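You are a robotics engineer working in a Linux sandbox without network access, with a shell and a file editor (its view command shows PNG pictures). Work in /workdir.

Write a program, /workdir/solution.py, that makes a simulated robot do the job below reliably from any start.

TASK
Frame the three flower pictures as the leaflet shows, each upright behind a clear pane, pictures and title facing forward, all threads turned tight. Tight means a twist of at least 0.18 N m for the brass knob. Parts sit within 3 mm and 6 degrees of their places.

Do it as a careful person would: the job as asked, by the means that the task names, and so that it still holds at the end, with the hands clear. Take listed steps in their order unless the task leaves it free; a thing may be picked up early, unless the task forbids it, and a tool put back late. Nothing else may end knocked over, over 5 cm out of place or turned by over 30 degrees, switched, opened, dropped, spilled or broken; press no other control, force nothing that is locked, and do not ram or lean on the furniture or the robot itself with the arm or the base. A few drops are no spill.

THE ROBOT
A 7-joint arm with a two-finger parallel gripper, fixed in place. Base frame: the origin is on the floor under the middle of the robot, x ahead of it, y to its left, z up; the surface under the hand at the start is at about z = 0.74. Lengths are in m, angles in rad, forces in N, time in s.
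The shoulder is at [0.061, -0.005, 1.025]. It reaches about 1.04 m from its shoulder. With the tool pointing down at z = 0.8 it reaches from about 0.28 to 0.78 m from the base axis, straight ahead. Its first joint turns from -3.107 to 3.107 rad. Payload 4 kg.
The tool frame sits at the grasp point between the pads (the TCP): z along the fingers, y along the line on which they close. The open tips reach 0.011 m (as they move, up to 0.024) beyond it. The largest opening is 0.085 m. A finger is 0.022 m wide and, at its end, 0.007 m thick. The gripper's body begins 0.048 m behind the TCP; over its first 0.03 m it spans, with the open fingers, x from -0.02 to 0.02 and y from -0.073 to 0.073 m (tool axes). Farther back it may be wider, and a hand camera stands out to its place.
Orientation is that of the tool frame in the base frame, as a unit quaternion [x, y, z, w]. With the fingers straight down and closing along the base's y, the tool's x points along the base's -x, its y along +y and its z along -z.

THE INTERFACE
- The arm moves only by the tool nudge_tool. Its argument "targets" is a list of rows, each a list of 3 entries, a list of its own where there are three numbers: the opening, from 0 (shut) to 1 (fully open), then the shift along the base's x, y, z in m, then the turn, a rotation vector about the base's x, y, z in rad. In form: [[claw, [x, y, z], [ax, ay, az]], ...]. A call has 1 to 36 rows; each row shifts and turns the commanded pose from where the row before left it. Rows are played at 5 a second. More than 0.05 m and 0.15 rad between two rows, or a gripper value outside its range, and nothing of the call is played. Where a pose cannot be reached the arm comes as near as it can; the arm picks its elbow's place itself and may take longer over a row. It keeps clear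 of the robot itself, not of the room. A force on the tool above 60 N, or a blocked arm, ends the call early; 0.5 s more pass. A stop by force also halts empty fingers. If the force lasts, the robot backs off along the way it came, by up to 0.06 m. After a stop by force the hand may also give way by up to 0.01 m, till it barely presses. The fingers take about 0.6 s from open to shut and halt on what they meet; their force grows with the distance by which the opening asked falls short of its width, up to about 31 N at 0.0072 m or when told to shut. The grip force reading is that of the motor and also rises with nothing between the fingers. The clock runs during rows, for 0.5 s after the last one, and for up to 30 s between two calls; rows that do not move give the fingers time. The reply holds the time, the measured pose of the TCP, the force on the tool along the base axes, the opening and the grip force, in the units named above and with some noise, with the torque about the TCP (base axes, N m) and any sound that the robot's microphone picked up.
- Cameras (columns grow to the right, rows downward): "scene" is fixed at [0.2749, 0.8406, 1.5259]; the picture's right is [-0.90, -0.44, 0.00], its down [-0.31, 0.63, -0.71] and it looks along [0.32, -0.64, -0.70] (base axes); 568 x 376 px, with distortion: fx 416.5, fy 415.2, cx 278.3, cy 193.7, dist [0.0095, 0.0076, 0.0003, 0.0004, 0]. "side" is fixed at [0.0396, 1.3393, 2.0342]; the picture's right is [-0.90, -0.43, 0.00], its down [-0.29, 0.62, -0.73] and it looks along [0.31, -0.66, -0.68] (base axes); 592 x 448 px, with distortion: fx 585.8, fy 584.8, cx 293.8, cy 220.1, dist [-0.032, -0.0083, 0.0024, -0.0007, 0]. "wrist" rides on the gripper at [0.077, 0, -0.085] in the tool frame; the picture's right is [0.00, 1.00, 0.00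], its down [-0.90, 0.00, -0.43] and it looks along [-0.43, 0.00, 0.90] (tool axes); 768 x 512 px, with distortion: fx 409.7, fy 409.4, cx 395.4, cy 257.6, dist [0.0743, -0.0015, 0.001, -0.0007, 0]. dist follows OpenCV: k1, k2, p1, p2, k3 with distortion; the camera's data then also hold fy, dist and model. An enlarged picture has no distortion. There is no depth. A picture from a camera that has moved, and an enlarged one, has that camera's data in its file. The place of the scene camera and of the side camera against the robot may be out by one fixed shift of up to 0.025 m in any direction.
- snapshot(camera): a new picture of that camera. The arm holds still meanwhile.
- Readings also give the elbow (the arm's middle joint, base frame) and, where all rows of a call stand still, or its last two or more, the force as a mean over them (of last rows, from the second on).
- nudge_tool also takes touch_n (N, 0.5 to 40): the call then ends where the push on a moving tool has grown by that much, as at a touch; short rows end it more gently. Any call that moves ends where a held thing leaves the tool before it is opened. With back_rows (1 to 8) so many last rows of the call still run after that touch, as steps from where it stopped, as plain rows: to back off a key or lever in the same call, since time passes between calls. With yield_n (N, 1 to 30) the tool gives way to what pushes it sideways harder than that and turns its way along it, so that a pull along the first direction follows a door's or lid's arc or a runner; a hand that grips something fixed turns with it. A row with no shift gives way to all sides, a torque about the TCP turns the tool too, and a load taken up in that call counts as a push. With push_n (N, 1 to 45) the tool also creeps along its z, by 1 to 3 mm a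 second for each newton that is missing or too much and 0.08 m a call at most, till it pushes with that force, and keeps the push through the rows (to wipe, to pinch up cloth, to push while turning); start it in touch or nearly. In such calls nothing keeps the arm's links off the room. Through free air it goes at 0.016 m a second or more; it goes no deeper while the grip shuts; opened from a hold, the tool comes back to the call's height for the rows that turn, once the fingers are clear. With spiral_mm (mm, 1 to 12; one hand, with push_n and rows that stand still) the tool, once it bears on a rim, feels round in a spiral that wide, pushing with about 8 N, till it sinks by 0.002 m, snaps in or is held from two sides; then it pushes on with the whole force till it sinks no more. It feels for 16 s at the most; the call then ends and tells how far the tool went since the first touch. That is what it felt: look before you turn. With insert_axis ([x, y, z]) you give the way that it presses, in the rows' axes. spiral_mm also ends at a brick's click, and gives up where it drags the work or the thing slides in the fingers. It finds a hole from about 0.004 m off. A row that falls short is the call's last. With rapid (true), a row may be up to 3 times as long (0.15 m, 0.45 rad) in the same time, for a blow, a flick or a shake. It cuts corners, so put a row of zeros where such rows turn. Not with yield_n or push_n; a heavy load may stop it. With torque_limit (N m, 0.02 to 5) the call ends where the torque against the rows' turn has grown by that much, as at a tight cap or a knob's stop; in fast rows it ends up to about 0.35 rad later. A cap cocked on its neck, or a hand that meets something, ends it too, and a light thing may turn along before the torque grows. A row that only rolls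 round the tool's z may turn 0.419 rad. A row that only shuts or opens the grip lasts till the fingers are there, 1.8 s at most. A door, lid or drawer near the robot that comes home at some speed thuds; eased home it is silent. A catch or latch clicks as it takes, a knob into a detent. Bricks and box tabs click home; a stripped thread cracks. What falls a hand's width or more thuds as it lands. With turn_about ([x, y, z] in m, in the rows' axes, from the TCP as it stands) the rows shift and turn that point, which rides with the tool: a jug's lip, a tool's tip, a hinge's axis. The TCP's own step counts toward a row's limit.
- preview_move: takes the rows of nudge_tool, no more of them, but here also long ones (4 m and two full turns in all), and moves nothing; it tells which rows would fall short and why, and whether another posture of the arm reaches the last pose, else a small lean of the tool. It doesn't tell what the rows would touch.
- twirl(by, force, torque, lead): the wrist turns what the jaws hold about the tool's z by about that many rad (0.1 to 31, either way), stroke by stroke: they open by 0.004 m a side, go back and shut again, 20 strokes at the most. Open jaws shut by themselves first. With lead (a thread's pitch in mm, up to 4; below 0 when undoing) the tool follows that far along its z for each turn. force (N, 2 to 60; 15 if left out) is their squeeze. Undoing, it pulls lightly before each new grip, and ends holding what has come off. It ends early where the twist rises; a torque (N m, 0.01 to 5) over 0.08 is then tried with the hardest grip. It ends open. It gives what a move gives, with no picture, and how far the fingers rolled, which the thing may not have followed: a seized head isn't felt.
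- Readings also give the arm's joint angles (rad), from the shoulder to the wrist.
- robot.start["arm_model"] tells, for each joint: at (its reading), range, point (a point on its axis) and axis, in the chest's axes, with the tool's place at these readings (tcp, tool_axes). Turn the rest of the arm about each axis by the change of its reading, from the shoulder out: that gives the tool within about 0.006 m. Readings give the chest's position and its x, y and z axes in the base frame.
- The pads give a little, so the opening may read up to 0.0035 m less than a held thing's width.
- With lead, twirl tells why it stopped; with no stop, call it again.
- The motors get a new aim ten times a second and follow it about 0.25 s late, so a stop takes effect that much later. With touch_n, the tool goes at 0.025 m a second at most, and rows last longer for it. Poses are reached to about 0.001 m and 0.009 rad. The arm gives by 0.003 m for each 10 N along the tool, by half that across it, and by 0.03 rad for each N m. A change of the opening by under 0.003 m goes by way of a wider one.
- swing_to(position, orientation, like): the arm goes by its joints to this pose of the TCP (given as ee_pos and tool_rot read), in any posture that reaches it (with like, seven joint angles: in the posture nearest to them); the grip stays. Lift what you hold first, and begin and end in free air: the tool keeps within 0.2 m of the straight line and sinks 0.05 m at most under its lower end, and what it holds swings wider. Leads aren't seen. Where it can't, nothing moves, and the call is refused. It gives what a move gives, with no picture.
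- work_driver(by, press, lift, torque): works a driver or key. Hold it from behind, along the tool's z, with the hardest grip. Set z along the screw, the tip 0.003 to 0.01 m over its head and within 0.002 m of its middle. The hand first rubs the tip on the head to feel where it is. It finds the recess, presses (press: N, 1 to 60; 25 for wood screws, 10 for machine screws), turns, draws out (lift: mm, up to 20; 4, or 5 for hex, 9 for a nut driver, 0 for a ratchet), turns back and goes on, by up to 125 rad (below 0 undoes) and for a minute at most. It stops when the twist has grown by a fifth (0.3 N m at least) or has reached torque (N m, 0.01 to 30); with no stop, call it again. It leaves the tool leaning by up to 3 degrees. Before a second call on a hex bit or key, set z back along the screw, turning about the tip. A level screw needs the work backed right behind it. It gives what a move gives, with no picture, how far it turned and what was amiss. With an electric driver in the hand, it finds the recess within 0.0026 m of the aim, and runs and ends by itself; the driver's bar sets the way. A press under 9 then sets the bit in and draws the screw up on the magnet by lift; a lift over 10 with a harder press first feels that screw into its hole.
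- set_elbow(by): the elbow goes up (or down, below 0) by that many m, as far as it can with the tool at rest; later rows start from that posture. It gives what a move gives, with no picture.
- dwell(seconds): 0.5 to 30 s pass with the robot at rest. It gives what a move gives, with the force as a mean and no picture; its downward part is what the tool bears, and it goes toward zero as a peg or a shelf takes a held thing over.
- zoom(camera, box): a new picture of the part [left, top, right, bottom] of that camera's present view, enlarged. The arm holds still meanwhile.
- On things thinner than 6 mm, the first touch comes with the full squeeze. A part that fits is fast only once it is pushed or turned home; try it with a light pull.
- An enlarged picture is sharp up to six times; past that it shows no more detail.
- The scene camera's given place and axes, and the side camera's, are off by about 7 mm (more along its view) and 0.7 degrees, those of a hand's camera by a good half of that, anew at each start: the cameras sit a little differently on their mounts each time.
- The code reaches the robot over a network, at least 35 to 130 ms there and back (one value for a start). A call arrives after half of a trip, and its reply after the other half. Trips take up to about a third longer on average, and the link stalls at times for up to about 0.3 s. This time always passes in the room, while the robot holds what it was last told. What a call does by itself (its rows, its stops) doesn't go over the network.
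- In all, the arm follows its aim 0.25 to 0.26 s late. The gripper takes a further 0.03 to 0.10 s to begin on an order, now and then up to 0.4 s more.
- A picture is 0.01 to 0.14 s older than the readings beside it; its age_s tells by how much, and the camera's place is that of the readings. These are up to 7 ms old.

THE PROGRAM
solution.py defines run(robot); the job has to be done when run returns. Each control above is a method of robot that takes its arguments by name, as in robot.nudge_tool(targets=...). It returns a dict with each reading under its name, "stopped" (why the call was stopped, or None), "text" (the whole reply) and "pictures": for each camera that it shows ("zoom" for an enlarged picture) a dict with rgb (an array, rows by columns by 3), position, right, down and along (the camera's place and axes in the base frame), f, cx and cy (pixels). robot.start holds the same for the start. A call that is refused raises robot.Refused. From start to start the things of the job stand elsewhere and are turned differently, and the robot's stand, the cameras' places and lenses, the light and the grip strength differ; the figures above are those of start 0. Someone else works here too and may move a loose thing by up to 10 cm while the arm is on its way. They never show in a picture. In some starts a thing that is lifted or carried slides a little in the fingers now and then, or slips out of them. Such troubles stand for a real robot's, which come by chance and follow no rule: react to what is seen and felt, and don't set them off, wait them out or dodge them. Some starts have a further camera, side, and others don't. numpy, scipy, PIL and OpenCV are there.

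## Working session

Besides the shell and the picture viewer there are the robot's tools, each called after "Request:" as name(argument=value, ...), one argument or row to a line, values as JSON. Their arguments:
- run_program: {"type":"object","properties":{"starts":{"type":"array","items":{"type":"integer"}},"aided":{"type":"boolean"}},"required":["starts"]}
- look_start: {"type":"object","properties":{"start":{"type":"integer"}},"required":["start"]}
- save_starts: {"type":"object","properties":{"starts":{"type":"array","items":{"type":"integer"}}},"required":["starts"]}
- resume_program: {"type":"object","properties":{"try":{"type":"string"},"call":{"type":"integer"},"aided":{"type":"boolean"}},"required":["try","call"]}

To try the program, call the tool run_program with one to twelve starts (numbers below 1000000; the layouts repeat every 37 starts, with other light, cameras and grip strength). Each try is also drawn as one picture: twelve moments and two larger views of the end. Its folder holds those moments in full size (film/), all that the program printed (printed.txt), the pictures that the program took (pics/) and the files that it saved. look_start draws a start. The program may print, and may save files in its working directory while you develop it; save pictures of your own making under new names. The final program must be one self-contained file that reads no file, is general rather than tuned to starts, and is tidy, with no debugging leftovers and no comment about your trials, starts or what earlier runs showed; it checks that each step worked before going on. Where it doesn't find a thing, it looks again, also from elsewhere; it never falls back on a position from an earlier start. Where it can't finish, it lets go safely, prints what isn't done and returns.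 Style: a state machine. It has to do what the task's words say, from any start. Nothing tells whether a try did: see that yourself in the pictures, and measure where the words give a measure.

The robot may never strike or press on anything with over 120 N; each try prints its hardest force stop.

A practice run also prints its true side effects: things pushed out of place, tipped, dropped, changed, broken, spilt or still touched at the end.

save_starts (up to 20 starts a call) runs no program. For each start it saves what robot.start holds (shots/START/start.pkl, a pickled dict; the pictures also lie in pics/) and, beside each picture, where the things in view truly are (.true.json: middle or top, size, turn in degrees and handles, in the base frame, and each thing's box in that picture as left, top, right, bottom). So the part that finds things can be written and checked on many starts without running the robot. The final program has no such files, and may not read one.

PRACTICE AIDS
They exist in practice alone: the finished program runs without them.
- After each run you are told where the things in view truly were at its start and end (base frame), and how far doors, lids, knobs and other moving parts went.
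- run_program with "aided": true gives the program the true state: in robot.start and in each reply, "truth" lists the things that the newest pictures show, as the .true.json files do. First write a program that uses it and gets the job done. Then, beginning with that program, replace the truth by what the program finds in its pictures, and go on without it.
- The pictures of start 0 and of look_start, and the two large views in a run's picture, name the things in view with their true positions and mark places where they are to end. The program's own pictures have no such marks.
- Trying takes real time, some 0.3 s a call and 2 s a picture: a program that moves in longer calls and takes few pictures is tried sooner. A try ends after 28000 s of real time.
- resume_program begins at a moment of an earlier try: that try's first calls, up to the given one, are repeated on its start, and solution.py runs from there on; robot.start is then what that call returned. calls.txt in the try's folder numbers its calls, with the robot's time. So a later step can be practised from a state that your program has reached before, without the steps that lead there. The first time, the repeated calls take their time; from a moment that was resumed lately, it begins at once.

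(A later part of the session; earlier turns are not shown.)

```bash
cd /workdir && cat src/e_room.py
```

```text
# ---------------------------------------------------------------------------------- finding the board and the leaflet

BOARD_LEVEL = 0.752     # about; the survey measures it
BOARD_MIDDLE = np.array([(BOARD_SPAN[0] + BOARD_SPAN[1]) / 2, 0])


def find_board(views, shoulder):
    """The board's rough pose and how well it matches: a warm board on a cool table, with a dark foot on it."""
    cell = 0.008
    x, y, _ = plane(pose(), 0, BOARD_MIDDLE, (0.195, 0.435), cell).transpose(2, 0, 1)
    pattern = np.zeros((*x.shape, 3), np.float32)
    for (x0, x1, y0, y1), tint in ((BOARD_SPAN, (0.3, 0.66, -0.13)), (FOOT_SPAN, (-0.3, 0.5, 0.2))):
        pattern[(x > x0) & (x < x1) & (y > y0) & (y < y1)] = tint
    points = plane(pose(), BOARD_LEVEL, shoulder[:2] + (0.4, 0), (1.05, 1.05), cell)
    total, count = 0, 0
    for view in views:
        tints, seen = tints_at(view, points)
        total, count = total + tints * seen[..., None], count + seen[..., None]
    image = total / np.maximum(count, 1)
    image = (image - np.median(image[count[..., 0] > 0], axis=0)) * (count > 0)
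    weights = np.array([0.4, 1, 2], np.float32)
    image, size = np.clip(image * weights, -0.7, 0.7).astype(np.float32), np.array(image.shape[1::-1])
    best = (0.0, pose())
    for degrees in range(0, 360, 2):
        back = cv2.getRotationMatrix2D(((size - 1) / 2).tolist(), degrees, 1)
        turned = cv2.warpAffine(image, back, size.tolist(), flags=cv2.INTER_LINEAR | cv2.WARP_INVERSE_MAP)
        _, match, _, corner = cv2.minMaxLoc(cv2.matchTemplate(turned, pattern * weights, cv2.TM_CCOEFF_NORMED))
        column, row = back @ (*(corner + (np.array(x.shape[::-1]) - 1) / 2), 1)
        board = shifted(turn(Z, degrees), points[0, 0] + (row * cell, column * cell, 0)) @ pose((*-BOARD_MIDDLE, 0))
        if match > best[0] and apply(inverse(board), shoulder)[0] < BOARD_SPAN[0]:
            best = (match, board)
    return best


def find_leaflet(views, board):
    """The leaflet's pose in the board's frame and by how much its white margin stands out."""
    x0, x1, y0, y1 = LEAFLET_SPAN
    rims = [np.vstack([np.linspace((a, c, 0), (b, d, 0), 10) for a, b, c, d in (
        (x0 + 0.02, x1 - 0.02, y0 - out, y0 - out), (x0 + 0.02, x1 - 0.02, y1 + out, y1 + out),
        (x0 - out, x0 - out, y0 + 0.02, y1 - 0.02), (x1 + out, x1 + out, y0 + 0.02, y1 - 0.02))])
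        for out in (-0.006, 0.007)]
    shifts = plane(pose(), 0, (BOARD_SPAN[1] + 0.11, 0), (0.12, 0.25), 0.006).reshape(-1, 1, 3)
    best = (-np.inf, pose())
    for degrees in range(-30, 31, 2):
        lean, total, count = turn(Z, degrees) @ LEAFLET_LEAN, 0, 0
        for view in views:
            (inner, seen), (outer, too) = (tints_at(view, apply(board, apply(lean, rim) + shifts)) for rim in rims)
            total, count = total + np.clip(inner - outer, -0.3, 0.3)[..., 0] * (seen & too), count + (seen & too)
        contrast = (total / np.maximum(count, 1)).mean(1)
        if contrast.max() > best[0]:
            best = (contrast.max(), shifted(lean, shifts[contrast.argmax(), 0]))
    return best


# ---------------------------------------------------------------------------------- the table top

SEEN = 0.55             # the share of its outline that must lie on edges for a thing to count as seen
CLEARLY_SEEN = 0.75
IN_STAND = [0.001, 0.002, 0.0003, 0.002, 0.005, 0.005]      # by how much a sheet may be off, in the board's axes
ON_TABLE = [0.004, 0.004, 0.0003, 0.002, 0.002, 0.03]
REGION = dict(middle=(-0.05, 0), reach=(0.28, 0.50))    # where on the table parts are looked for


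@dataclass(eq=False)
class Part:
    kind: Kind
    pose: np.ndarray
    place: Place = None     # set once the part sits in it

    @property
    def solid(self):
        return self.kind.solid.at(self.pose)

    @property
    def in_stand(self):
        return bool(self.kind.stands) and abs(self.pose[2, 2]) > 0.98


def extent(kind, where):
    """Half of the part's length along each axis of the frame in which its pose is given."""
    if kind is KNOB and where[2, 2] < 0.7:
        return np.array([0.015, 0.0125, 0.012])
    return np.abs(where[:3, :3]) @ kind.size / 2


def rests(kind, lie, spot):
    """How a part may rest about a spot of the board's frame: flat on board or table, or aslant over the board's edge."""
    half = extent(kind, lie)
    corners = Boxes.of_size(2 * half).at(spot).corners()[0, :, :2]
    beyond = np.c_[BOARD_SPAN[::2] - corners, corners - BOARD_SPAN[1::2]]
    edge = beyond.max(0).argmax()
    flat, overhang, poses = shifted(spot, half[2] * Z) @ lie, beyond[:, edge].max(), []
    if beyond.mean(0).max() < 0.006:
        poses.append(flat)
    if beyond.min(0).max() > -0.012:
        poses.append(shifted(flat, TABLE_LEVEL * Z))
    if overhang > 0.016 and beyond[:, edge].min() < 0 and kind is not KNOB:
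        outward = (-X, -Y, X, Y)[edge]
        hinge = pose(spot[:3, 3] - beyond[:, edge].mean() * outward)
        poses.append(hinge @ turn(np.cross(Z, outward), np.degrees(np.arcsin(-TABLE_LEVEL / overhang))) @ inverse(hinge) @ flat)
    return poses


def likeness(stuff, tints):
    """From -1 to 1: how much these tints, taken against the board's, look like the stuff."""
    _, warmth, purple = np.moveaxis(tints, -1, 0)
    amount = (purple + 0.27 * warmth) / 0.15 if stuff == "walnut" else np.minimum(warmth / 0.5, -purple / 0.25)
    return 2 * np.clip(amount, 0, 1) - 1


class Room:
    """What is known of the things on the table."""

    def __init__(self, board, leaflet):
        self.board = self.foot = board
        self.leaflet = leaflet      # in the board's frame
        self.tint = None            # the board's
        self.parts = []
        self.unknown = []           # poses of sheets in stands that have not been told apart yet
        self.doubtful = []          # parts that were not seen well enough
        self.tried = []             # places to which a part has been brought

    def obstacles(self, without=None):
        things = sum((p.solid for p in self.parts if p is not without), STANDS.at(self.board) + FOOT_BODY.at(self.foot))
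        return GROUND.at(self.board) + things.grown(0.001) + LEAFLET.solid.grown(0.01).at(self.board @ self.leaflet)

    def blockers(self, without=None, foot=True):
        """What hides edges."""
        return sum((p.solid for p in self.parts if p is not without and p.kind is not PANE),
                   (GROUND[1:] + STANDS).grown(-0.001).at(self.board) + (FOOT.solid.at(self.foot) if foot else NO_BOXES))

    def masks(self):
        """What hides the ground or could be taken for a part."""
        things = STANDS.at(self.board) + FOOT_BODY.at(self.foot) + LEAFLET.solid.at(self.board @ self.leaflet)
        things = sum((FERN.solid.at(where) for where in self.unknown), things)
        return sum((p.solid for p in self.parts if p.kind is not PANE), things).grown(0.0015)

    def missing(self):
        return Counter(place.kind for place in PLACES) - Counter(part.kind for part in self.parts)

    def target(self, place):
        return self.foot @ place.pose

    def unfilled(self):
        return [place for place in PLACES if all(part.place is not place for part in self.parts)]

    def loose(self, *kinds):
        return [part for part in self.parts if part.kind in kinds and part.place is None]

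    def before(self, place):
        """The room as it will be when the first place of this kind has its turn."""
        room, turn_of = copy.copy(self), [p.kind for p in PLACES].index(place.kind)
        room.parts = [Part(p.kind, self.target(p), p) for p in PLACES[:turn_of]] + self.loose(*(p.kind for p in PLACES[turn_of:]))
        return room

    def level(self, where):
        """The board's axes at a pose's position."""
        return pose(where[:3, 3], self.board[:3, :3])

    # Measuring the board and the foot.

    def measure(self, views):
        """Fits the board, the foot and the wrist camera's mounting; gives the share seen."""
        where, _ = fit_outline(PLAIN_FIXTURE, self.board, views, [0.01] * 3 + [0.0005, 0.0005, 0.03],
                               [0.014, 0.01, 0.008, 0.006, 0.004, 0.003, 0.002, 0.0015],
                               mount_spread=[0.004] * 3 + [0.005] * 3)
        self.board, share = fit_outline(FIXTURE, where, views, [0.003] * 3 + [0.0005, 0.0005, 0.005],
                                        [0.0015, 0.001, 0.001], mount_spread=[0.002] * 3 + [0.003] * 3)
        self.foot, leaflet = self.board, self.board @ self.leaflet
        leaflet, seen = fit_outline(LEAFLET, leaflet, views, [0.01, 0.01, 0.001, 0.005, 0.02, 0.03],
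                                    [0.014, 0.01, 0.006, 0.004, 0.003, 0.002], self.blockers(), self.level(leaflet))
        note("leaflet", seen, off(self.board @ self.leaflet, leaflet, self.level(leaflet)))
        if seen > CLEARLY_SEEN:
            self.leaflet = inverse(self.board) @ leaflet
        samples = [tints_at(view, plane(self.board, 0, BOARD_MIDDLE, (0.16, 0.4), 0.01), self.masks()) for view in views]
        self.tint = np.median(np.vstack([tints[seen] for tints, seen in samples]), axis=0)
        return share

    def fit_foot(self, views, reaches):
        return fit_outline(FOOT, self.foot, views, [0.005, 0.005, 0, 0, 0, 0.03], reaches, self.blockers(foot=False))

    def move_foot(self, where):
        for part in self.parts:
            if part.place:
                part.pose = where @ inverse(self.foot) @ part.pose
        self.foot = where

    # Finding parts.

    def take_stock(self, views, least_share):
        """Adds the missing parts that the views show."""
        self.doubtful = []
        self.find_standing(views)
        self.find_placed(views, least_share)
        for kind in (RAIL, POST, KNOB):
            if kind in self.missing():
                self.find_lying(kind, views, least_share)

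    def fit_upright(self, kind, start, views, without=None):
        """Fits a part that stands about so, and may sit too high."""
        return fit_outline(kind, start, views, [0.001, 0.001, 0.004, 0.01, 0.01, 0.03], [0.003, 0.002, 0.001, 0.001],
                           self.blockers(without))

    def find_placed(self, views, least_share):
        """A part that was lost on the way to its place may sit in it, or be stuck part of the way in."""
        for place in self.tried:
            if place.kind in self.missing() and place in self.unfilled():
                kind, target = place.kind, self.target(place)
                fits = [self.fit_upright(kind, shifted(target, rise * Z), views) for rise in np.arange(0, place.entry + 0.003, 0.005)]
                where, share = max(fits, key=lambda fit: fit[1] - distance(fit[0], target))
                note("placed?", kind.name, round(share, 2), off(target, where))
                if len(views) > 1 and share > least_share and np.linalg.norm((where - target)[:2, 3]) < 0.004:
                    self.parts.append(Part(kind, target, place) if place.seats(target, where) else Part(kind, where))

    def free_stands(self, kind, without=None):
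        poses = [self.board @ pose((x, y, kind.size[2] / 2)) for x, y in kind.stands]
        return [where for where in poses if all(distance(where, p.pose) > 0.015 for p in self.parts if p is not without)]

    def standing(self, kind, views):
        """For each stand that is not known to be taken: the pose of such a sheet in it, and whether one shows there."""
        blockers = self.blockers()
        poses = [fit_outline(kind, start, views, IN_STAND, [0.002, 0.0015, 0.001], blockers)[0]
                 for start in self.free_stands(kind)]
        fits = sorted(((best_share(kind, where, views, blockers), where) for where in poses), key=lambda fit: -fit[0])
        note("standing", kind.name, [round(share, 2) for share, _ in fits])
        return [(where, share > 0.45) for share, where in fits]

    def find_standing(self, views):
        """Pictures are told by their fronts; once they are all known, the other sheets of their size are panes."""
        if PLATE in self.missing():
            self.parts += [Part(PLATE, where) for where, shows in self.standing(PLATE, views) if shows]
        sheets = self.standing(PANE, views) if self.missing().keys() & {PANE, *FRONTS} else []
        matches = [(match, kind, where, half_turn) for where, _ in sheets for half_turn in HALF_TURNS
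                   for kind, match in self.fronts_at(where @ half_turn, views).items()]
        note("fronts", [(round(float(m[0]), 2), m[1].name[:4]) for m in sorted(matches, key=lambda match: -match[0])[:7]])
        for match, kind, where, half_turn in sorted(matches, key=lambda found: -found[0]):
            if match > 0.8 and kind in self.missing():
                self.parts.append(Part(kind, where @ half_turn))
                sheets = [sheet for sheet in sheets if sheet[0] is not where]
        self.unknown = [where for where, shows in sheets if shows]
        if not self.missing().keys() & FRONTS.keys():
            self.parts += [Part(PANE, where) for where in self.unknown[:self.missing()[PANE]]]
            self.unknown = []

    def fronts_at(self, where, views, without=None):
        """For each picture, up to 1: how well its front matches what the views show on the front of a sheet."""
        z, y = np.meshgrid(np.linspace(0.042, -0.042, 36), np.linspace(0.038, -0.038, 30), indexing="ij")
        points, matches = apply(where, np.stack([0 * y - 0.0015, y, z], -1)), dict.fromkeys(FRONTS, 0.0)
        for view in views:
            seen = view.sees(points.reshape(-1, 3), view.hand + self.blockers(without)).reshape(6, 6, 5, 6).all((1, 3))
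            if seen.mean() > 0.6 and -where[:3, 0] @ unit(view.eye - where[:3, 3]) > 0.2:
                patches = tints_at(view, points)[0].reshape(6, 6, 5, 6, 3).mean((1, 3))[seen][:, 1:]
                patches -= patches.mean(0)
                for kind, front in FRONTS.items():
                    match = patches.ravel() @ unit((front[seen] - front[seen].mean(0)).ravel())
                    matches[kind] = max(matches[kind], match / np.hypot(np.linalg.norm(patches), 0.3))
        return matches

    def likely_spots(self, kind, lie, views):
        """Where in the board's frame, and turned how, the views show a patch of the part's stuff and size."""
        cell, half, masks = 0.003, extent(kind, lie), self.masks()
        points, total, count = plane(pose(), half[2], cell=cell, **REGION), 0, 0
        for view in views:
            tints, seen = tints_at(view, apply(self.board, points), masks)
            total, count = total + likeness(kind.stuff, tints - self.tint) * seen, count + seen
        image = (total / np.maximum(count, 1)).astype(np.float32)
        offsets = plane(pose(), 0, (0, 0), [np.hypot(*half[:2]) + 0.016] * 2, cell)
        turns = [turn(Z, degrees) for degrees in np.linspace(0, 180, round(8 + 500 * half[:2].max()), endpoint=False)]
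        scores = []
        for yaw in turns:
            beyond = (np.abs(apply(inverse(yaw), offsets)[..., :2]) - half[:2]).max(-1)
            inner, ring = beyond < 0, (beyond > 0.004) & (beyond < 0.014)
            scores.append(cv2.filter2D(image, -1, np.float32(inner / inner.sum() - 0.5 * ring / ring.sum()),
                                       borderType=cv2.BORDER_CONSTANT))
        score, yaws = np.max(scores, axis=0), np.argmax(scores, axis=0)
        peaks = np.argwhere((score == cv2.dilate(score, np.ones((11, 11)))) & (score > 0.4))
        return [(score[i, j], shifted(turns[yaws[i, j]], points[i, j] * (1, 1, 0))) for i, j in peaks]

    def looks_like(self, kind, where, views):
        """From -1 to 1: how much the views show the part's stuff along its middle."""
        axis = np.eye(3)[kind.size.argmax()] * kind.size.max()
        middle = circle(0.008 * Z, 0.007, 15)[:, :3] if kind is KNOB else np.linspace(-0.4 * axis, 0.4 * axis, 15)
        points, masks, values = apply(where, middle), self.masks(), []
        for view in views:
            tints = view.sample(view.log, view.project(points)[None])[0] @ TINTS
            values += list(likeness(kind.stuff, tints - self.tint)[view.sees(points, masks + view.hand)])
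        return sum(values) / (len(values) + 3)

    def find_lying(self, kind, views, least_share):
        spots = [(score, lie, spot) for lie in kind.lies for score, spot in self.likely_spots(kind, lie, views)]
        fits = []
        for score, lie, spot in sorted(spots, key=lambda found: -found[0])[:20]:
            spins = range(0, 360, 45) if kind is KNOB and lie[2, 2] < 0.7 else [0]
            for start in (self.board @ rest for degrees in spins for rest in rests(kind, lie, spot @ turn(Z, degrees))):
                if any(share > CLEARLY_SEEN and not kind.solid.at(where).clear_of(kind.solid.at(start), 0)
                       for where, share in fits) or self.looks_like(kind, start, views) < 0.1:
                    continue
                fits.append(self.fit_lying(kind, start, views, [0.008, 0.006, 0.004, 0.003, 0.002, 0.001]))
                note("  cand", kind.name, round(float(score), 2), apply(inverse(self.board), start[:3, 3]), start[2, :3], round(fits[-1][1], 2), off(start, fits[-1][0], self.level(start)), self.looks_like(kind, start, views), self.looks_like(kind, fits[-1][0], views)) if LOUD else 0
        for where, share in sorted(fits, key=lambda fit: -fit[1]):
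            if share > 0.4 and kind in self.missing() and kind.solid.at(where).gap(self.obstacles()[2:]) > -0.012 \
                    and self.looks_like(kind, where, views) > 0.3:
                where, share = self.fit_lying(kind, where, views, [0.002, 0.001, 0.001])
                share = (share + best_share(kind, where, views, self.blockers())) / 2
                note("found" if share > least_share else "weak", kind.name, round(share, 2), apply(inverse(self.board), where[:3, 3]))
                (self.parts if share > least_share else self.doubtful).append(Part(kind, where))

    def fit_lying(self, kind, start, views, reaches):
        """Fits a part that rests about so. One that lies flat stays flat."""
        aslant = 0.3 < np.abs(start[:3, :3].T @ self.board[:3, 2]).max() < 0.9999 and kind is not KNOB
        spread = [0.006, 0.006] + ([0.003, 0.1, 0.1] if aslant else [0, 0, 0]) + [0.004 / extent(kind, start).max()]
        return fit_outline(kind, start, views, spread, reaches, self.blockers(), self.level(start))

    def loose_near(self, part):
        """The part and the loose ones that lie round it."""
        return [part] + [p for p in self.parts if p is not part and not p.place and not p.kind.stands
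                         and np.linalg.norm((p.pose - part.pose)[:2, 3]) < 0.1]

    def hiding_places(self, focus):
        """Patches worth looking at for the missing parts: their middles, normals and weights."""
        missing, patches = self.missing(), []
        if missing.keys() - {PANE, PLATE, *FRONTS} or focus is not None:
            for point in plane(self.board, 0.015, cell=0.03, **REGION).reshape(-1, 3):
                outside = np.abs(apply(inverse(self.board), point)[:2] - BOARD_MIDDLE) - (0.2, 0.41)
                near = 0 if focus is None else 8 * np.exp(-np.sum((point - focus)[:2] ** 2) / 0.12 ** 2)
                patches.append((point, Z, (1 if outside.max() < 0 else 0.2) + near))
        patches += [(corner, Z, 40) for part in self.doubtful if part.kind in missing
                    for corner in part.kind.solid.at(shifted(part.pose, 0.002 * Z)).corners().reshape(-1, 3)[:8]]
        patches += [(corner, Z, 30) for place in self.unfilled() if place.kind in missing and place in self.tried
                    for corner in place.kind.solid.at(shifted(self.target(place), 0.002 * Z)).corners()[0, 1::2]]
        stands = self.unknown if missing.keys() & FRONTS.keys() and self.unknown else []
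        stands = stands or [where for kind in missing if kind.stands for where in self.free_stands(kind)]
        for where, side, y, z in itertools.product(stands, (-1, 1), (-0.03, 0.03), (-0.03, 0.04)):
            patches.append((apply(where, np.array([side * 0.003, y, z])), side * where[:3, 0], 12 if side < 0 else 1))
        return [np.array(column) for column in zip(*patches)]

    # Places for putting a part down.

    def spots(self, part):
        """Free stands or free places on the board, each with a cost."""
        kind, obstacles, found = part.kind, self.obstacles(part)[2:], []
        if kind.stands:
            return [(where @ half_turn, 0.0) for where in self.free_stands(kind, part) for half_turn in HALF_TURNS[:2]]
        low, high = np.array(BOARD_SPAN[::2]) + 0.008, np.array(BOARD_SPAN[1::2]) - 0.008
        random = np.random.default_rng(0)
        for _ in range(2500):
            rest = turn(Z, 15 * random.integers(24)) @ kind.alike[random.integers(len(kind.alike))]
            half = extent(kind, rest)
            xy = random.uniform(low, high)
            if (xy - half[:2] > low).all() and (xy + half[:2] < high).all():
                spot = self.board @ shifted(rest, (*xy, half[2]))
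                gap = kind.solid.at(spot).gap(obstacles)
                if gap > 0.012:
                    found.append((spot, 15 * (0.03 - gap)))
            if len(found) == 120:
                break
        return found
```

```bash
cd /workdir && cat src/f_plan.py
```

```text
# ---------------------------------------------------------------------------------- planning

STANDOFF = 0.07         # from here the hand looks at a part before it goes in
LIFT = 0.03
NARROW_PLAY = 0.006     # for the fingers, where a part lies close to something
REGRASP_COST = 1.5
EARLY_COST = 1.0
TROUBLE_COST = 1.2      # of a pose of the tool like one at which a step has failed


@dataclass(eq=False)
class Transfer:
    """One pick and put: with the part seen as turned by alike, the hand takes it by grasp and brings it to target."""
    part: Part
    alike: np.ndarray
    grasp: Grasp
    target: np.ndarray
    place: Place            # None where the part is only put down
    fall: float
    cost: float

    @property
    def pick(self):
        return self.part.pose @ self.alike @ self.grasp.tool

    @property
    def entry(self):
        return self.place.entry if self.place else self.part.kind.slot_depth


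def backed(tool, by):
    return tool @ pose(-by * Z)


class Planner:
    """Chooses among the grasps for one part."""

    def __init__(self, arm, room, part, troubles=(), grasps=None):
        self.arm, self.room, self.part, self.kind, self.troubles = arm, room, part, part.kind, troubles
        self.obstacles = room.obstacles(part)
        self.grasps = grasps or self.kind.grasps
        self.tools = np.array([g.tool for g in self.grasps])
        self.costs = np.array([g.cost for g in self.grasps])
        self.checked = {}

    def strain(self, where, rise, among=slice(None)):
        tools = where @ self.tools[among]
        strain = np.max([self.arm.strain(t) for t in (tools, backed(tools, STANDOFF), pose(rise * Z) @ tools)], axis=0)
        return strain + sum(TROUBLE_COST * ((np.abs(tools - trouble) * (1, 1, 1, 8)).max((1, 2)) < 0.2)
                            for trouble in self.troubles)

    def has_room(self, where, index):
        """Whether the hand can come and go for this grasp."""
        key = (where.tobytes(), index)
        if key not in self.checked:
            grasp = self.grasps[index]
            tool, spare = where @ grasp.tool, 0.4 * (grasp.play - NARROW_PLAY)
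            poses = [backed(tool, by) for by in (0, 0.02, 0.045, STANDOFF)] + [shifted(tool, LIFT * Z)]
            self.checked[key] = (hand(grasp.width, spare).at(tool).clear_of(self.obstacles, 0.0012)
                                 and hand(grasp.opening, spare).at(poses).clear_of(self.obstacles, 0.0012)
                                 and hand(grasp.opening, 0.001).at(grasp.tool).clear_of(self.kind.solid, 0.0012))
        return self.checked[key]

    def endings(self, place):
        """The grasps that can set the part into its place, the best first: their indices, costs and the part's falls."""
        target = self.room.target(place)
        costs = self.costs + [self.kind.tilt_cost(g) for g in self.grasps] + self.strain(target, place.entry + 0.035)
        falls = np.full(len(costs), np.inf)
        for index in np.flatnonzero(np.isfinite(costs)):
            falls[index] = next((fall for fall in np.arange(0, self.kind.fall + 0.001, 0.004)
                                 if self.has_room(shifted(target, (fall - 0.002) * Z), index)), np.inf)
        costs += 8 * falls
        indices = np.argsort(costs)[:np.isfinite(costs).sum()]
        return indices, costs[indices], falls[indices]

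    def best(self, where, indices, costs):
        """The cheapest of these grasps with which the part can be taken from where: (cost, alike, rank)."""
        totals = np.array([costs + self.strain(where @ alike, LIFT, indices) for alike in self.kind.alike])
        for flat in np.argsort(totals, axis=None)[:np.isfinite(totals).sum()]:
            which, rank = np.unravel_index(flat, totals.shape)
            if self.has_room(where @ self.kind.alike[which], indices[rank]):
                return totals[which, rank], self.kind.alike[which], rank
        return np.inf, None, None

    def transfer(self, place):
        """The next pick and put towards the place: straight there, or by way of a spot for a new grip."""
        indices, costs, falls = self.endings(place)
        cost, alike, rank = self.best(self.part.pose, indices, costs)
        straight = None if alike is None else Transfer(self.part, alike, self.grasps[indices[rank]],
                                                       self.room.target(place), place, falls[rank], cost)
        if cost < costs.min(initial=np.inf) + REGRASP_COST:
            return straight
        return self.detour(place, self, cost) or straight

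    def detour(self, place, later, limit=np.inf):
        """The pick and put to a spot from which the later planner can bring the part to its place, if under the limit."""
        indices, costs, _ = later.endings(place)
        strains = self.strain(self.part.pose, LIFT)
        firsts = np.array([i for i in np.flatnonzero(np.isfinite(strains)) if self.has_room(self.part.pose, i)], int)
        if len(firsts) == 0 or len(indices) == 0:
            return None
        options, chosen = [], None
        for spot, extra in self.room.spots(self.part):
            first = self.costs[firsts] + strains[firsts] + self.strain(spot, LIFT, firsts) + REGRASP_COST + extra
            second = min(np.min(costs + later.strain(spot @ alike, LIFT, indices)) for alike in self.kind.alike)
            options.append((first.min() + second, first, spot))
        for bound, first, spot in sorted(options, key=lambda option: option[0])[:60]:
            if bound >= limit - 0.1:
                break
            rank = next((r for r in np.argsort(first)[:np.isfinite(first).sum()] if self.has_room(spot, firsts[r])), None)
            total = np.inf if rank is None else first[rank] + later.best(spot, indices, costs)[0]
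            if total < limit:
                limit, chosen = total, Transfer(self.part, pose(), self.grasps[firsts[rank]], spot, None, 0.0, total)
        return chosen

    def parking(self):
        """The best spot for putting the part down with the first grasp, or None."""
        options = [(extra + self.strain(spot, LIFT)[0] + 2 * distance(spot, self.arm.pose), spot)
                   for spot, extra in self.room.spots(self.part)]
        return next((spot for cost, spot in sorted(options, key=lambda option: option[0])
                     if np.isfinite(cost) and self.has_room(spot, 0)), None)


def awkward_grasps(part):
    """For a part that the usual grasps cannot get at: narrow ones, and ones that only serve to take it elsewhere."""
    kind = part.kind
    grasps = [replace(grasp, play=NARROW_PLAY, cost=grasp.cost + 1) for grasp in kind.grasps]
    along, up = np.eye(3)[kind.size.argmax()], np.eye(3)[np.abs(part.pose[2, :3]).argmax()]
    if kind not in (RAIL, POST) or along @ up:
        return grasps
    up = up * np.sign(part.pose[2, :3] @ up)
    across = np.cross(along, up)
    length, width, height = (abs(kind.size @ axis) for axis in (along, across, up))
    for cant, side, tilt in itertools.product((0, -9, 9, -17, 17), (1, -1), range(-60, 61, 10)):
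        rotation = (turn(along, cant) @ turn(across, tilt))[:3, :3] @ np.column_stack([side * along, side * across, -up])
        down, slant = apply(turn(along, cant), -up), abs(np.sin(np.radians(cant)))
        level = (width * slant + height * up @ down) / 2 - 0.011 * abs(np.sin(np.radians(tilt)))
        for shift, depth, play in itertools.product(np.linspace(-0.3, 0.3, 7), (0.0035, 0.006, 0.009), (NARROW_PLAY, 0.011)):
            if depth > 0.004 or abs(tilt) <= 10:
                tips = shift * length * along + (level + depth) * down
                cost = 1 + 0.01 / depth + 0.01 / play + 5 * slant + 20 * length * abs(shift) + abs(tilt) / 100
                grasps.append(Grasp(pose(tips - tip_reach(width) * rotation[:, 2], rotation),
                                    width + 0.6 * height * slant, np.inf, cost, play))
    return grasps


def next_transfer(arm, room, place, troubles):
    """The best pick and put towards filling the place, or None."""
    for awkward in (False, True):
        options = [Planner(arm, room, part, troubles, awkward and awkward_grasps(part)).transfer(place)
                   for part in room.loose(place.kind)]
        if any(options):
            return min(filter(None, options), key=lambda option: option.cost)
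    return None


def early_transfer(arm, room, troubles):
    """A pick and put for a part that the hand could hardly get at once the frame stands before it, or None."""
    for part in room.loose(RAIL, KNOB):
        place = next(place for place in PLACES if place.kind is part.kind)
        later = Planner(arm, room.before(place), part)
        plan = later.transfer(place)
        transfer = Planner(arm, room, part, troubles).detour(place, later, plan.cost - EARLY_COST if plan else np.inf)
        if transfer is None and plan is None:
            transfer = Planner(arm, room, part, troubles, awkward_grasps(part)).detour(place, later)
        if transfer:
            return transfer
    return None


# ---------------------------------------------------------------------------------- places to look from

def camera_over(frame, point, away, bearing, tilt):
    """The tool pose from which the wrist camera looks at a point; bearing and tilt are taken in the frame."""
    rotation = (frame @ turn(Z, bearing) @ turn(Y, -tilt))[:3, :3] @ FORWARD
    camera = pose(rotation=rotation) @ CAMERA
    return pose(point - away * camera[:3, 2] - camera[:3, 3], rotation)


def stance(arm, obstacles, frame, point, away, bearing, tilt):
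    """The easy pose that comes nearest to looking at a point of the frame in this way."""
    options = []
    for farther, aside, steeper in itertools.product((0, -0.05, 0.05), range(-60, 61, 15), range(-45, 46, 15)):
        tool = camera_over(frame, apply(frame, np.array(point)), away + farther, bearing + aside, tilt - steeper)
        options.append((abs(farther) / 0.1 + abs(aside) / 40 + abs(steeper) / 40 + arm.strain(tool), tool))
    for cost, tool in sorted(options, key=lambda option: option[0]):
        if np.isfinite(cost) and hand(arm.claw).at(tool).clear_of(obstacles, 0.02):
            return tool
    raise Setback("there is no place to look from")


def shown(view, points, normals, blockers):
    """Which of these patches a view shows from near enough and squarely enough."""
    rays = view.eye - points
    good = (np.linalg.norm(rays, axis=1) < 0.55) & (np.sum(unit(rays) * normals, 1) > 0.5)
    good &= view.inside(view.project(points), 30)
    good[good] = view.sees(points[good], blockers + view.hand.grown(0.004))
    return good


def vantage(arm, room, obstacles, views, points, normals, weights):
    """The easy pose from which the wrist camera shows most of what the views so far have missed."""
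    random, blockers = np.random.default_rng(len(views)), room.blockers()
    weights = weights * 0.25 ** sum(shown(view, points, normals, blockers) for view in views)
    ahead, options = unit((room.board[:3, 3] - arm.shoulder)[:2]), []
    for point in points[random.choice(len(points), 400, p=weights / weights.sum())]:
        bearing = np.degrees(np.arctan2(*(point - arm.shoulder)[1::-1])) + random.uniform(-70, 70)
        tool = camera_over(pose(), point, random.uniform(0.25, 0.42), bearing, random.uniform(-15, 75))
        tool = tool @ pose(-random.uniform(0, 0.1) * X)
        strain, facing = arm.strain(tool), unit((backed(tool, arm.hand_length)[:3, 3] - arm.shoulder)[:2]) @ ahead
        if strain < 1 and facing > 0.3 and hand(arm.claw).at(tool).clear_of(obstacles, 0.02):
            gain = weights[shown(arm.last_view.moved_to(tool), points, normals, blockers)].sum()
            options.append((gain * (1 - 0.4 * strain - 0.3 * distance(tool, arm.pose)), tool))
    if not options:
        raise Setback("there is no place to look from")
    return max(options, key=lambda option: option[0])[1]
```

```bash
cd /workdir && sed -n 1,300p src/g_job.py
```

```text
# ---------------------------------------------------------------------------------- turning a knob

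PITCH = 0.001
THREAD_START = 0.0063   # how far above its seat a knob is when the thread takes it
FIRM, TIGHT = 0.30, 0.23    # N m: the twist aimed at, and the least that will do


class Thread:
    """A knob on its rod, turned by rolling the tool, which may lean a little against the rod."""
    SWEEP = 2.4                             # rad to each side of the wrist's middle
    HEAD = (tip_reach(0.025) - 0.007) * Z   # where the knob's head belongs in the tool frame

    def __init__(self, arm, target, height):
        self.arm, self.target, self.height = arm, target, height
        self.width = arm.opening
        self.light_grip = self.width - 0.052 / max(arm.reply["grasp_force"], 20)
        self.level = arm.pose[:3, 1]        # the line on which the fingers close square to the rod

    def error(self):
        """From the point between the pads to the knob's head."""
        return apply(self.target, (0.006 + max(self.height, 0.0)) * Z) - apply(self.arm.pose, self.HEAD)

    def wind_back(self, wrist_angle):
        """Lets go, rolls back till the wrist stands at this angle, and centres the fingers on the knob."""
        arm = self.arm
        arm.grip(self.width + 0.012)
        before = self.error()
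        arm.roll(arm.wrist_angle - wrist_angle)
        arm.play([arm.row((before + self.error()) / 2)])
        note("   back", before * 1e3, self.error() * 1e3, arm.wrist_angle)

    def turn_down(self):
        """Turns the knob with a light grip, as far as the wrist goes; tells whether that ended early."""
        arm, before = self.arm, self.arm.pose
        arm.grip(self.light_grip)
        by = max(arm.wrist_angle + self.SWEEP, 0.4)
        stopped = arm.roll(by, shift=-PITCH * by / (2 * np.pi) * Z * (self.height > 0), torque_limit=0.12)
        turned = (turn_between(before, arm.pose) @ before[:3, 2] + 0.5) % (2 * np.pi) - 0.5
        self.height -= PITCH * turned / (2 * np.pi)
        note("   down", by, turned, self.height * 1e3, self.error() * 1e3, arm.reply["wrist_force"], arm.reply["torque"], arm.opening, arm.reply["grasp_force"], stopped)
        return bool(stopped)

    def has_taken(self):
        """Tries with a light pull whether the thread holds the knob."""
        arm, before = self.arm, self.arm.pose
        taken = arm.feel(shifted(before, 0.008 * Z), 3, 0.0015) and distance(before, arm.pose) < 0.004
        note("pull", taken, off(before, arm.pose, pose(before[:3, 3])), arm.reply["wrist_force"])
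        return taken

    def tighten(self):
        """Turns the knob about its rod with the hardest grip, in small steps; gives the twist in the last of them."""
        arm = self.arm
        closing = arm.pose[:3, 1]
        past = np.arctan2(np.cross(self.level, closing) @ arm.pose[:3, 2], self.level @ closing)
        options = arm.wrist_angle + (past + np.pi / 2) % np.pi - np.pi / 2 + np.array([-np.pi, 0, np.pi])
        self.wind_back(options[np.abs(options - 0.2).argmin()])
        arm.grip(0.0)
        twists = []
        for step in range(16):
            lever = arm.pose[:3, :3] @ self.HEAD
            arm.play([arm.row(spin=-0.04 * Z)], turn_about=lever.tolist())
            twists.append(arm.reply["torque"][2] - np.cross(lever, arm.reply["wrist_force"])[2])
            twist_now = np.mean(twists[-3:])
            if step >= 2 and twist_now > FIRM or step >= 5 and twist_now < 0.06:
                break
        note("   firm", np.array(twists), self.error() * 1e3, arm.reply["wrist_force"], arm.reply["torque"], arm.opening)
        return twist_now


# ---------------------------------------------------------------------------------- the job

LOOKING_CLAW = 0.022    # with the fingers so, they hide little and their edges show the camera's mounting
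# Ways of looking: the point looked at, its distance, and the tool's bearing and tilt in degrees.
BOARD_LOOKS = (((-0.06, -0.25, 0), 0.40, 0, 25), ((-0.02, 0, 0.02), 0.32, 75, 50), ((-0.06, 0, 0), 0.40, 0, 25),
               ((-0.06, 0.24, 0), 0.40, 15, 30), ((-0.02, 0.02, 0.02), 0.30, -35, 10))
FOOT_LOOKS = (((-0.02, -0.06, 0.05), 0.34, 0, 45), ((-0.02, 0.06, 0.05), 0.34, 45, 45))
FRAME_LOOKS = (((-0.02, 0.03, 0.09), 0.34, 0, 75), ((-0.02, -0.03, 0.09), 0.36, 0, 45))
LOOSE_THINGS = Boxes.spanning((-0.33, 0.2, -0.5, 0.5, 0, 0.12))     # room kept for parts whose place is not known
DITHER = ((0, 0), (-0.0015, 0), (0.0015, 0), (0, 0.0015), (0, -0.0015))    # along the pads and across them
MOST_EFFORTS = 30       # plans and setbacks on the way to one place
MOST_VIEWS = 24         # in one search


class Job:
    """A state machine: each state is a method that does one step, checks it and gives the next state."""

    def __init__(self, robot):
        self.robot = robot
        self.arm = Arm(robot)
        self.room = None
        self.views = []             # of the wrist camera, since things last changed
        self.focus = None           # where a part was lost
        self.transfer = None
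        self.held = None            # the held part's pose in the tool frame
        self.misses = 0             # of the opening, with the part that is held
        self.aside = np.zeros(3)    # by which the aim is moved after a miss
        self.foot_in_doubt = False
        self.thread = None          # the knob that is being turned
        self.tight = []             # the places of the knobs that are tight
        self.troubles = []          # poses of the tool at which a step has failed
        self.efforts = 0
        self.fewest_open = len(PLACES)
        self.reason = None

    def run(self):
        state = self.locate
        while state:
            try:
                state = state()
            except (Setback, self.robot.Refused) as setback:
                state = self.after(setback)

    def after(self, setback):
        self.efforts, self.reason = self.efforts + 1, str(setback)
        return self.recover if self.efforts <= MOST_EFFORTS + 4 * (self.held is not None) else self.give_up

    # Finding things.

    def locate(self):
        """Finds the board and the leaflet roughly."""
        for views in self.overviews():
            match, board = find_board(views, self.arm.shoulder)
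            seen, share = fit_outline(PLAIN_FIXTURE, board, views, [0.02] * 3 + [0.01, 0.01, 0.03],
                                      [0.012, 0.008, 0.006, 0.004, 0.003])
            contrast, leaflet = find_leaflet(views, seen)
            note("locate", match, share, contrast, leaflet[:3, 3])
            if match > 0.3 and share > SEEN and contrast > 0.1:
                self.room = Room(board, leaflet)
                return self.survey
        raise Setback("the framing board and the leaflet were not found")

    def overviews(self):
        """Views of the whole table: from each fixed camera, then from the hand held high."""
        for camera in sorted(self.robot.start["pictures"].keys() - {"wrist"}):
            yield [View(self.robot.snapshot(camera=camera)["pictures"][camera], np.zeros(6))]
        arm, views = self.arm, []
        arm.rise()
        for bearing in (-1.0, -0.35, 0.35, 1.0):
            arm.swing(np.array([bearing, -0.2, 0, 1.3, 0, 1.3, 0]))
            views.append(arm.look())
        yield views

    def look_from(self, tool):
        self.arm.travel(tool, self.wide_berth())
        return self.arm.look()

    def wide_berth(self):
        """Readies the hand for looking, and gives what it has to keep clear of meanwhile."""
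        self.arm.claw = LOOKING_CLAW
        return self.room.obstacles() + LOOSE_THINGS.at(self.room.board)

    def look_at(self, frame, looks):
        return [self.look_from(stance(self.arm, self.wide_berth(), frame, *look)) for look in looks]

    def scout(self, count):
        """Takes more views, of the places that those at hand show least."""
        for _ in range(count):
            self.views.append(self.look_from(vantage(self.arm, self.room, self.wide_berth(), self.views,
                                                     *self.room.hiding_places(self.focus))))

    def survey(self):
        """Measures the board, the foot and the mounting of the wrist camera."""
        room = self.room
        self.views = self.look_at(room.board, BOARD_LOOKS)
        room.board = find_board(self.views, self.arm.shoulder)[1]
        share = room.measure(self.views)
        note("survey", share, self.arm.mount * 1e3, room.tint)
        if share < SEEN:
            self.room = None
            raise Setback("the framing board could not be measured")
        self.scout(3)
        return self.search

    def search(self):
        """Finds the missing parts in the views at hand, or looks for them from more places."""
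        room = self.room
        if self.views:
            room.take_stock(self.views, 0.68 if len(self.views) < MOST_VIEWS / 2 else 0.5)
        missing = room.missing()
        if not missing:
            self.focus = None
            return self.choose
        self.reason = "not found: " + ", ".join(kind.name for kind in missing)
        note(self.reason)
        if len(self.views) >= MOST_VIEWS:
            return self.give_up
        self.scout(2)
        return self.search

    def lose(self, *parts):
        """Forgets where these parts are, so that they are looked for."""
        self.room.parts = [part for part in self.room.parts if part not in parts]
        self.views, self.focus = [], parts[0].pose[:3, 3] if parts else None

    def check_foot(self):
        """Measures the foot anew from two sides; it lies loose and may have slid."""
        room = self.room
        where, share = room.fit_foot(self.look_at(room.foot, FOOT_LOOKS), [0.012, 0.008, 0.005, 0.003, 0.002, 0.0015, 0.001, 0.001])
        note("check foot", share, off(room.foot, where))
        if share < SEEN:
            raise Setback("the foot is not where it was")
        room.move_foot(where)
        self.foot_in_doubt = False
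        return self.choose

    # Taking a part.

    def open_places(self):
        return [place for place in PLACES if place in self.room.unfilled() or place.kind is KNOB and place not in self.tight]

    def choose(self):
        """Plans the next pick and put, in the leaflet's order."""
        arm, room, places = self.arm, self.room, self.open_places()
        if len(places) < self.fewest_open:
            self.fewest_open, self.efforts, self.troubles, arm.wary = len(places), 0, [], False
        if self.efforts > MOST_EFFORTS:
            return self.give_up
        if self.foot_in_doubt:
            return self.check_foot
        if room.missing():
            return self.search
        if not places:
            return self.inspect
        place, self.efforts = places[0], self.efforts + 1
        if place not in room.unfilled():
            return self.reach_for_knob
        early = early_transfer(arm, room, self.troubles) if place is PLACES[0] else None
        self.transfer = t = early or next_transfer(arm, room, place, self.troubles)
        if t is None:
            self.lose(*room.loose(place.kind))
            raise Setback(f"there is no way to take the {place.kind.name}")
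        note("plan", "EARLY" if early else "", t.part.kind.name, apply(inverse(room.board), t.part.pose[:3, 3]), "to", apply(inverse(room.board), t.target[:3, 3]), "tilt", t.grasp.tilt, "cost", float(t.cost), "fall", float(t.fall), t.grasp.play)
        return self.approach

    def approach(self):
        """Goes near the part and sees whether it is still there."""
        arm, room, t = self.arm, self.room, self.transfer
        part, arm.claw = t.part, t.grasp.opening
        self.troubles.append(t.pick)
        arm.travel(backed(t.pick, STANDOFF), room.obstacles(), then=[t.pick, shifted(t.pick, LIFT * Z)])
        view = arm.look()
        seen, share = fit_outline(part.kind, part.pose, [view], IN_STAND if part.in_stand else ON_TABLE,
                                  [0.004, 0.003, 0.002, 0.001, 0.001], room.blockers(part), room.level(part.pose))
        note("seen", share, off(part.pose, seen, room.level(part.pose)))
        if share > SEEN:
            part.pose = seen
        elif len(self.troubles) < 3 or share < 0.3:
            self.lose(part)
            self.views = [view]
            raise Setback(f"the {part.kind.name} is not where it was")
        return self.grasp

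    def take(self, tool):
        """Goes in by feel and grips the part; backs out again where that fails."""
        arm, t = self.arm, self.transfer
        met = arm.close_in(tool, -tool[:3, 2], (0.045, 0.028, 0.012, 0))
        note("at grasp", met, off(tool, arm.pose), arm.reply["wrist_force"])
        if not met:
            arm.grip(0.0)
        note("gripped", arm.opening, arm.reply["grasp_force"], off(tool, arm.pose), arm.reply["wrist_force"])
        if not self.holding():
            arm.grip(t.grasp.opening)
            self.lose(*self.room.loose_near(t.part))
            arm.move(backed(tool, STANDOFF), step=0.025)
            raise Setback(f"the fingers missed the {t.part.kind.name}")

    def grasp(self):
        """Grips the part and lifts it."""
        arm, t = self.arm, self.transfer
        self.take(t.pick)
        slip = inverse(arm.pose) @ t.pick
        self.held = twist(np.r_[slip[:3, 3] * (1, 0, 1), turn_between(pose(), slip) * Y]) @ inverse(t.grasp.tool)
        self.lift(self.hanging_free(arm.pose, LIFT))
        self.troubles.pop()
        return self.carry

    def holding(self):
        return self.arm.claw == 0 and abs(self.arm.opening - self.transfer.grasp.width) < 0.004

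    def check_hold(self):
        if not self.holding():
            raise Setback(f"the {self.transfer.part.kind.name} slipped out of the fingers")

    @property
    def load(self):
        return self.transfer.part.kind.solid.at(self.held)

    def hanging_free(self, tool, least):
        """The pose, at least so far above this one, at which the held part hangs free."""
        obstacles = self.room.obstacles(self.transfer.part)
        poses = [shifted(tool, rise * Z) for rise in np.arange(least, 0.2, 0.004)]
        return next((above for above in poses if self.load.at(above).clear_of(obstacles, 0.008)), poses[0])

    def lift(self, tool):
        """Raises the held part by feel. One that does not come is let go."""
        arm, t = self.arm, self.transfer
        if arm.feel(tool, 8) and self.holding():
            arm.grip(t.grasp.opening)
            self.foot_in_doubt = True
            raise Setback(f"the {t.part.kind.name} is stuck")
```

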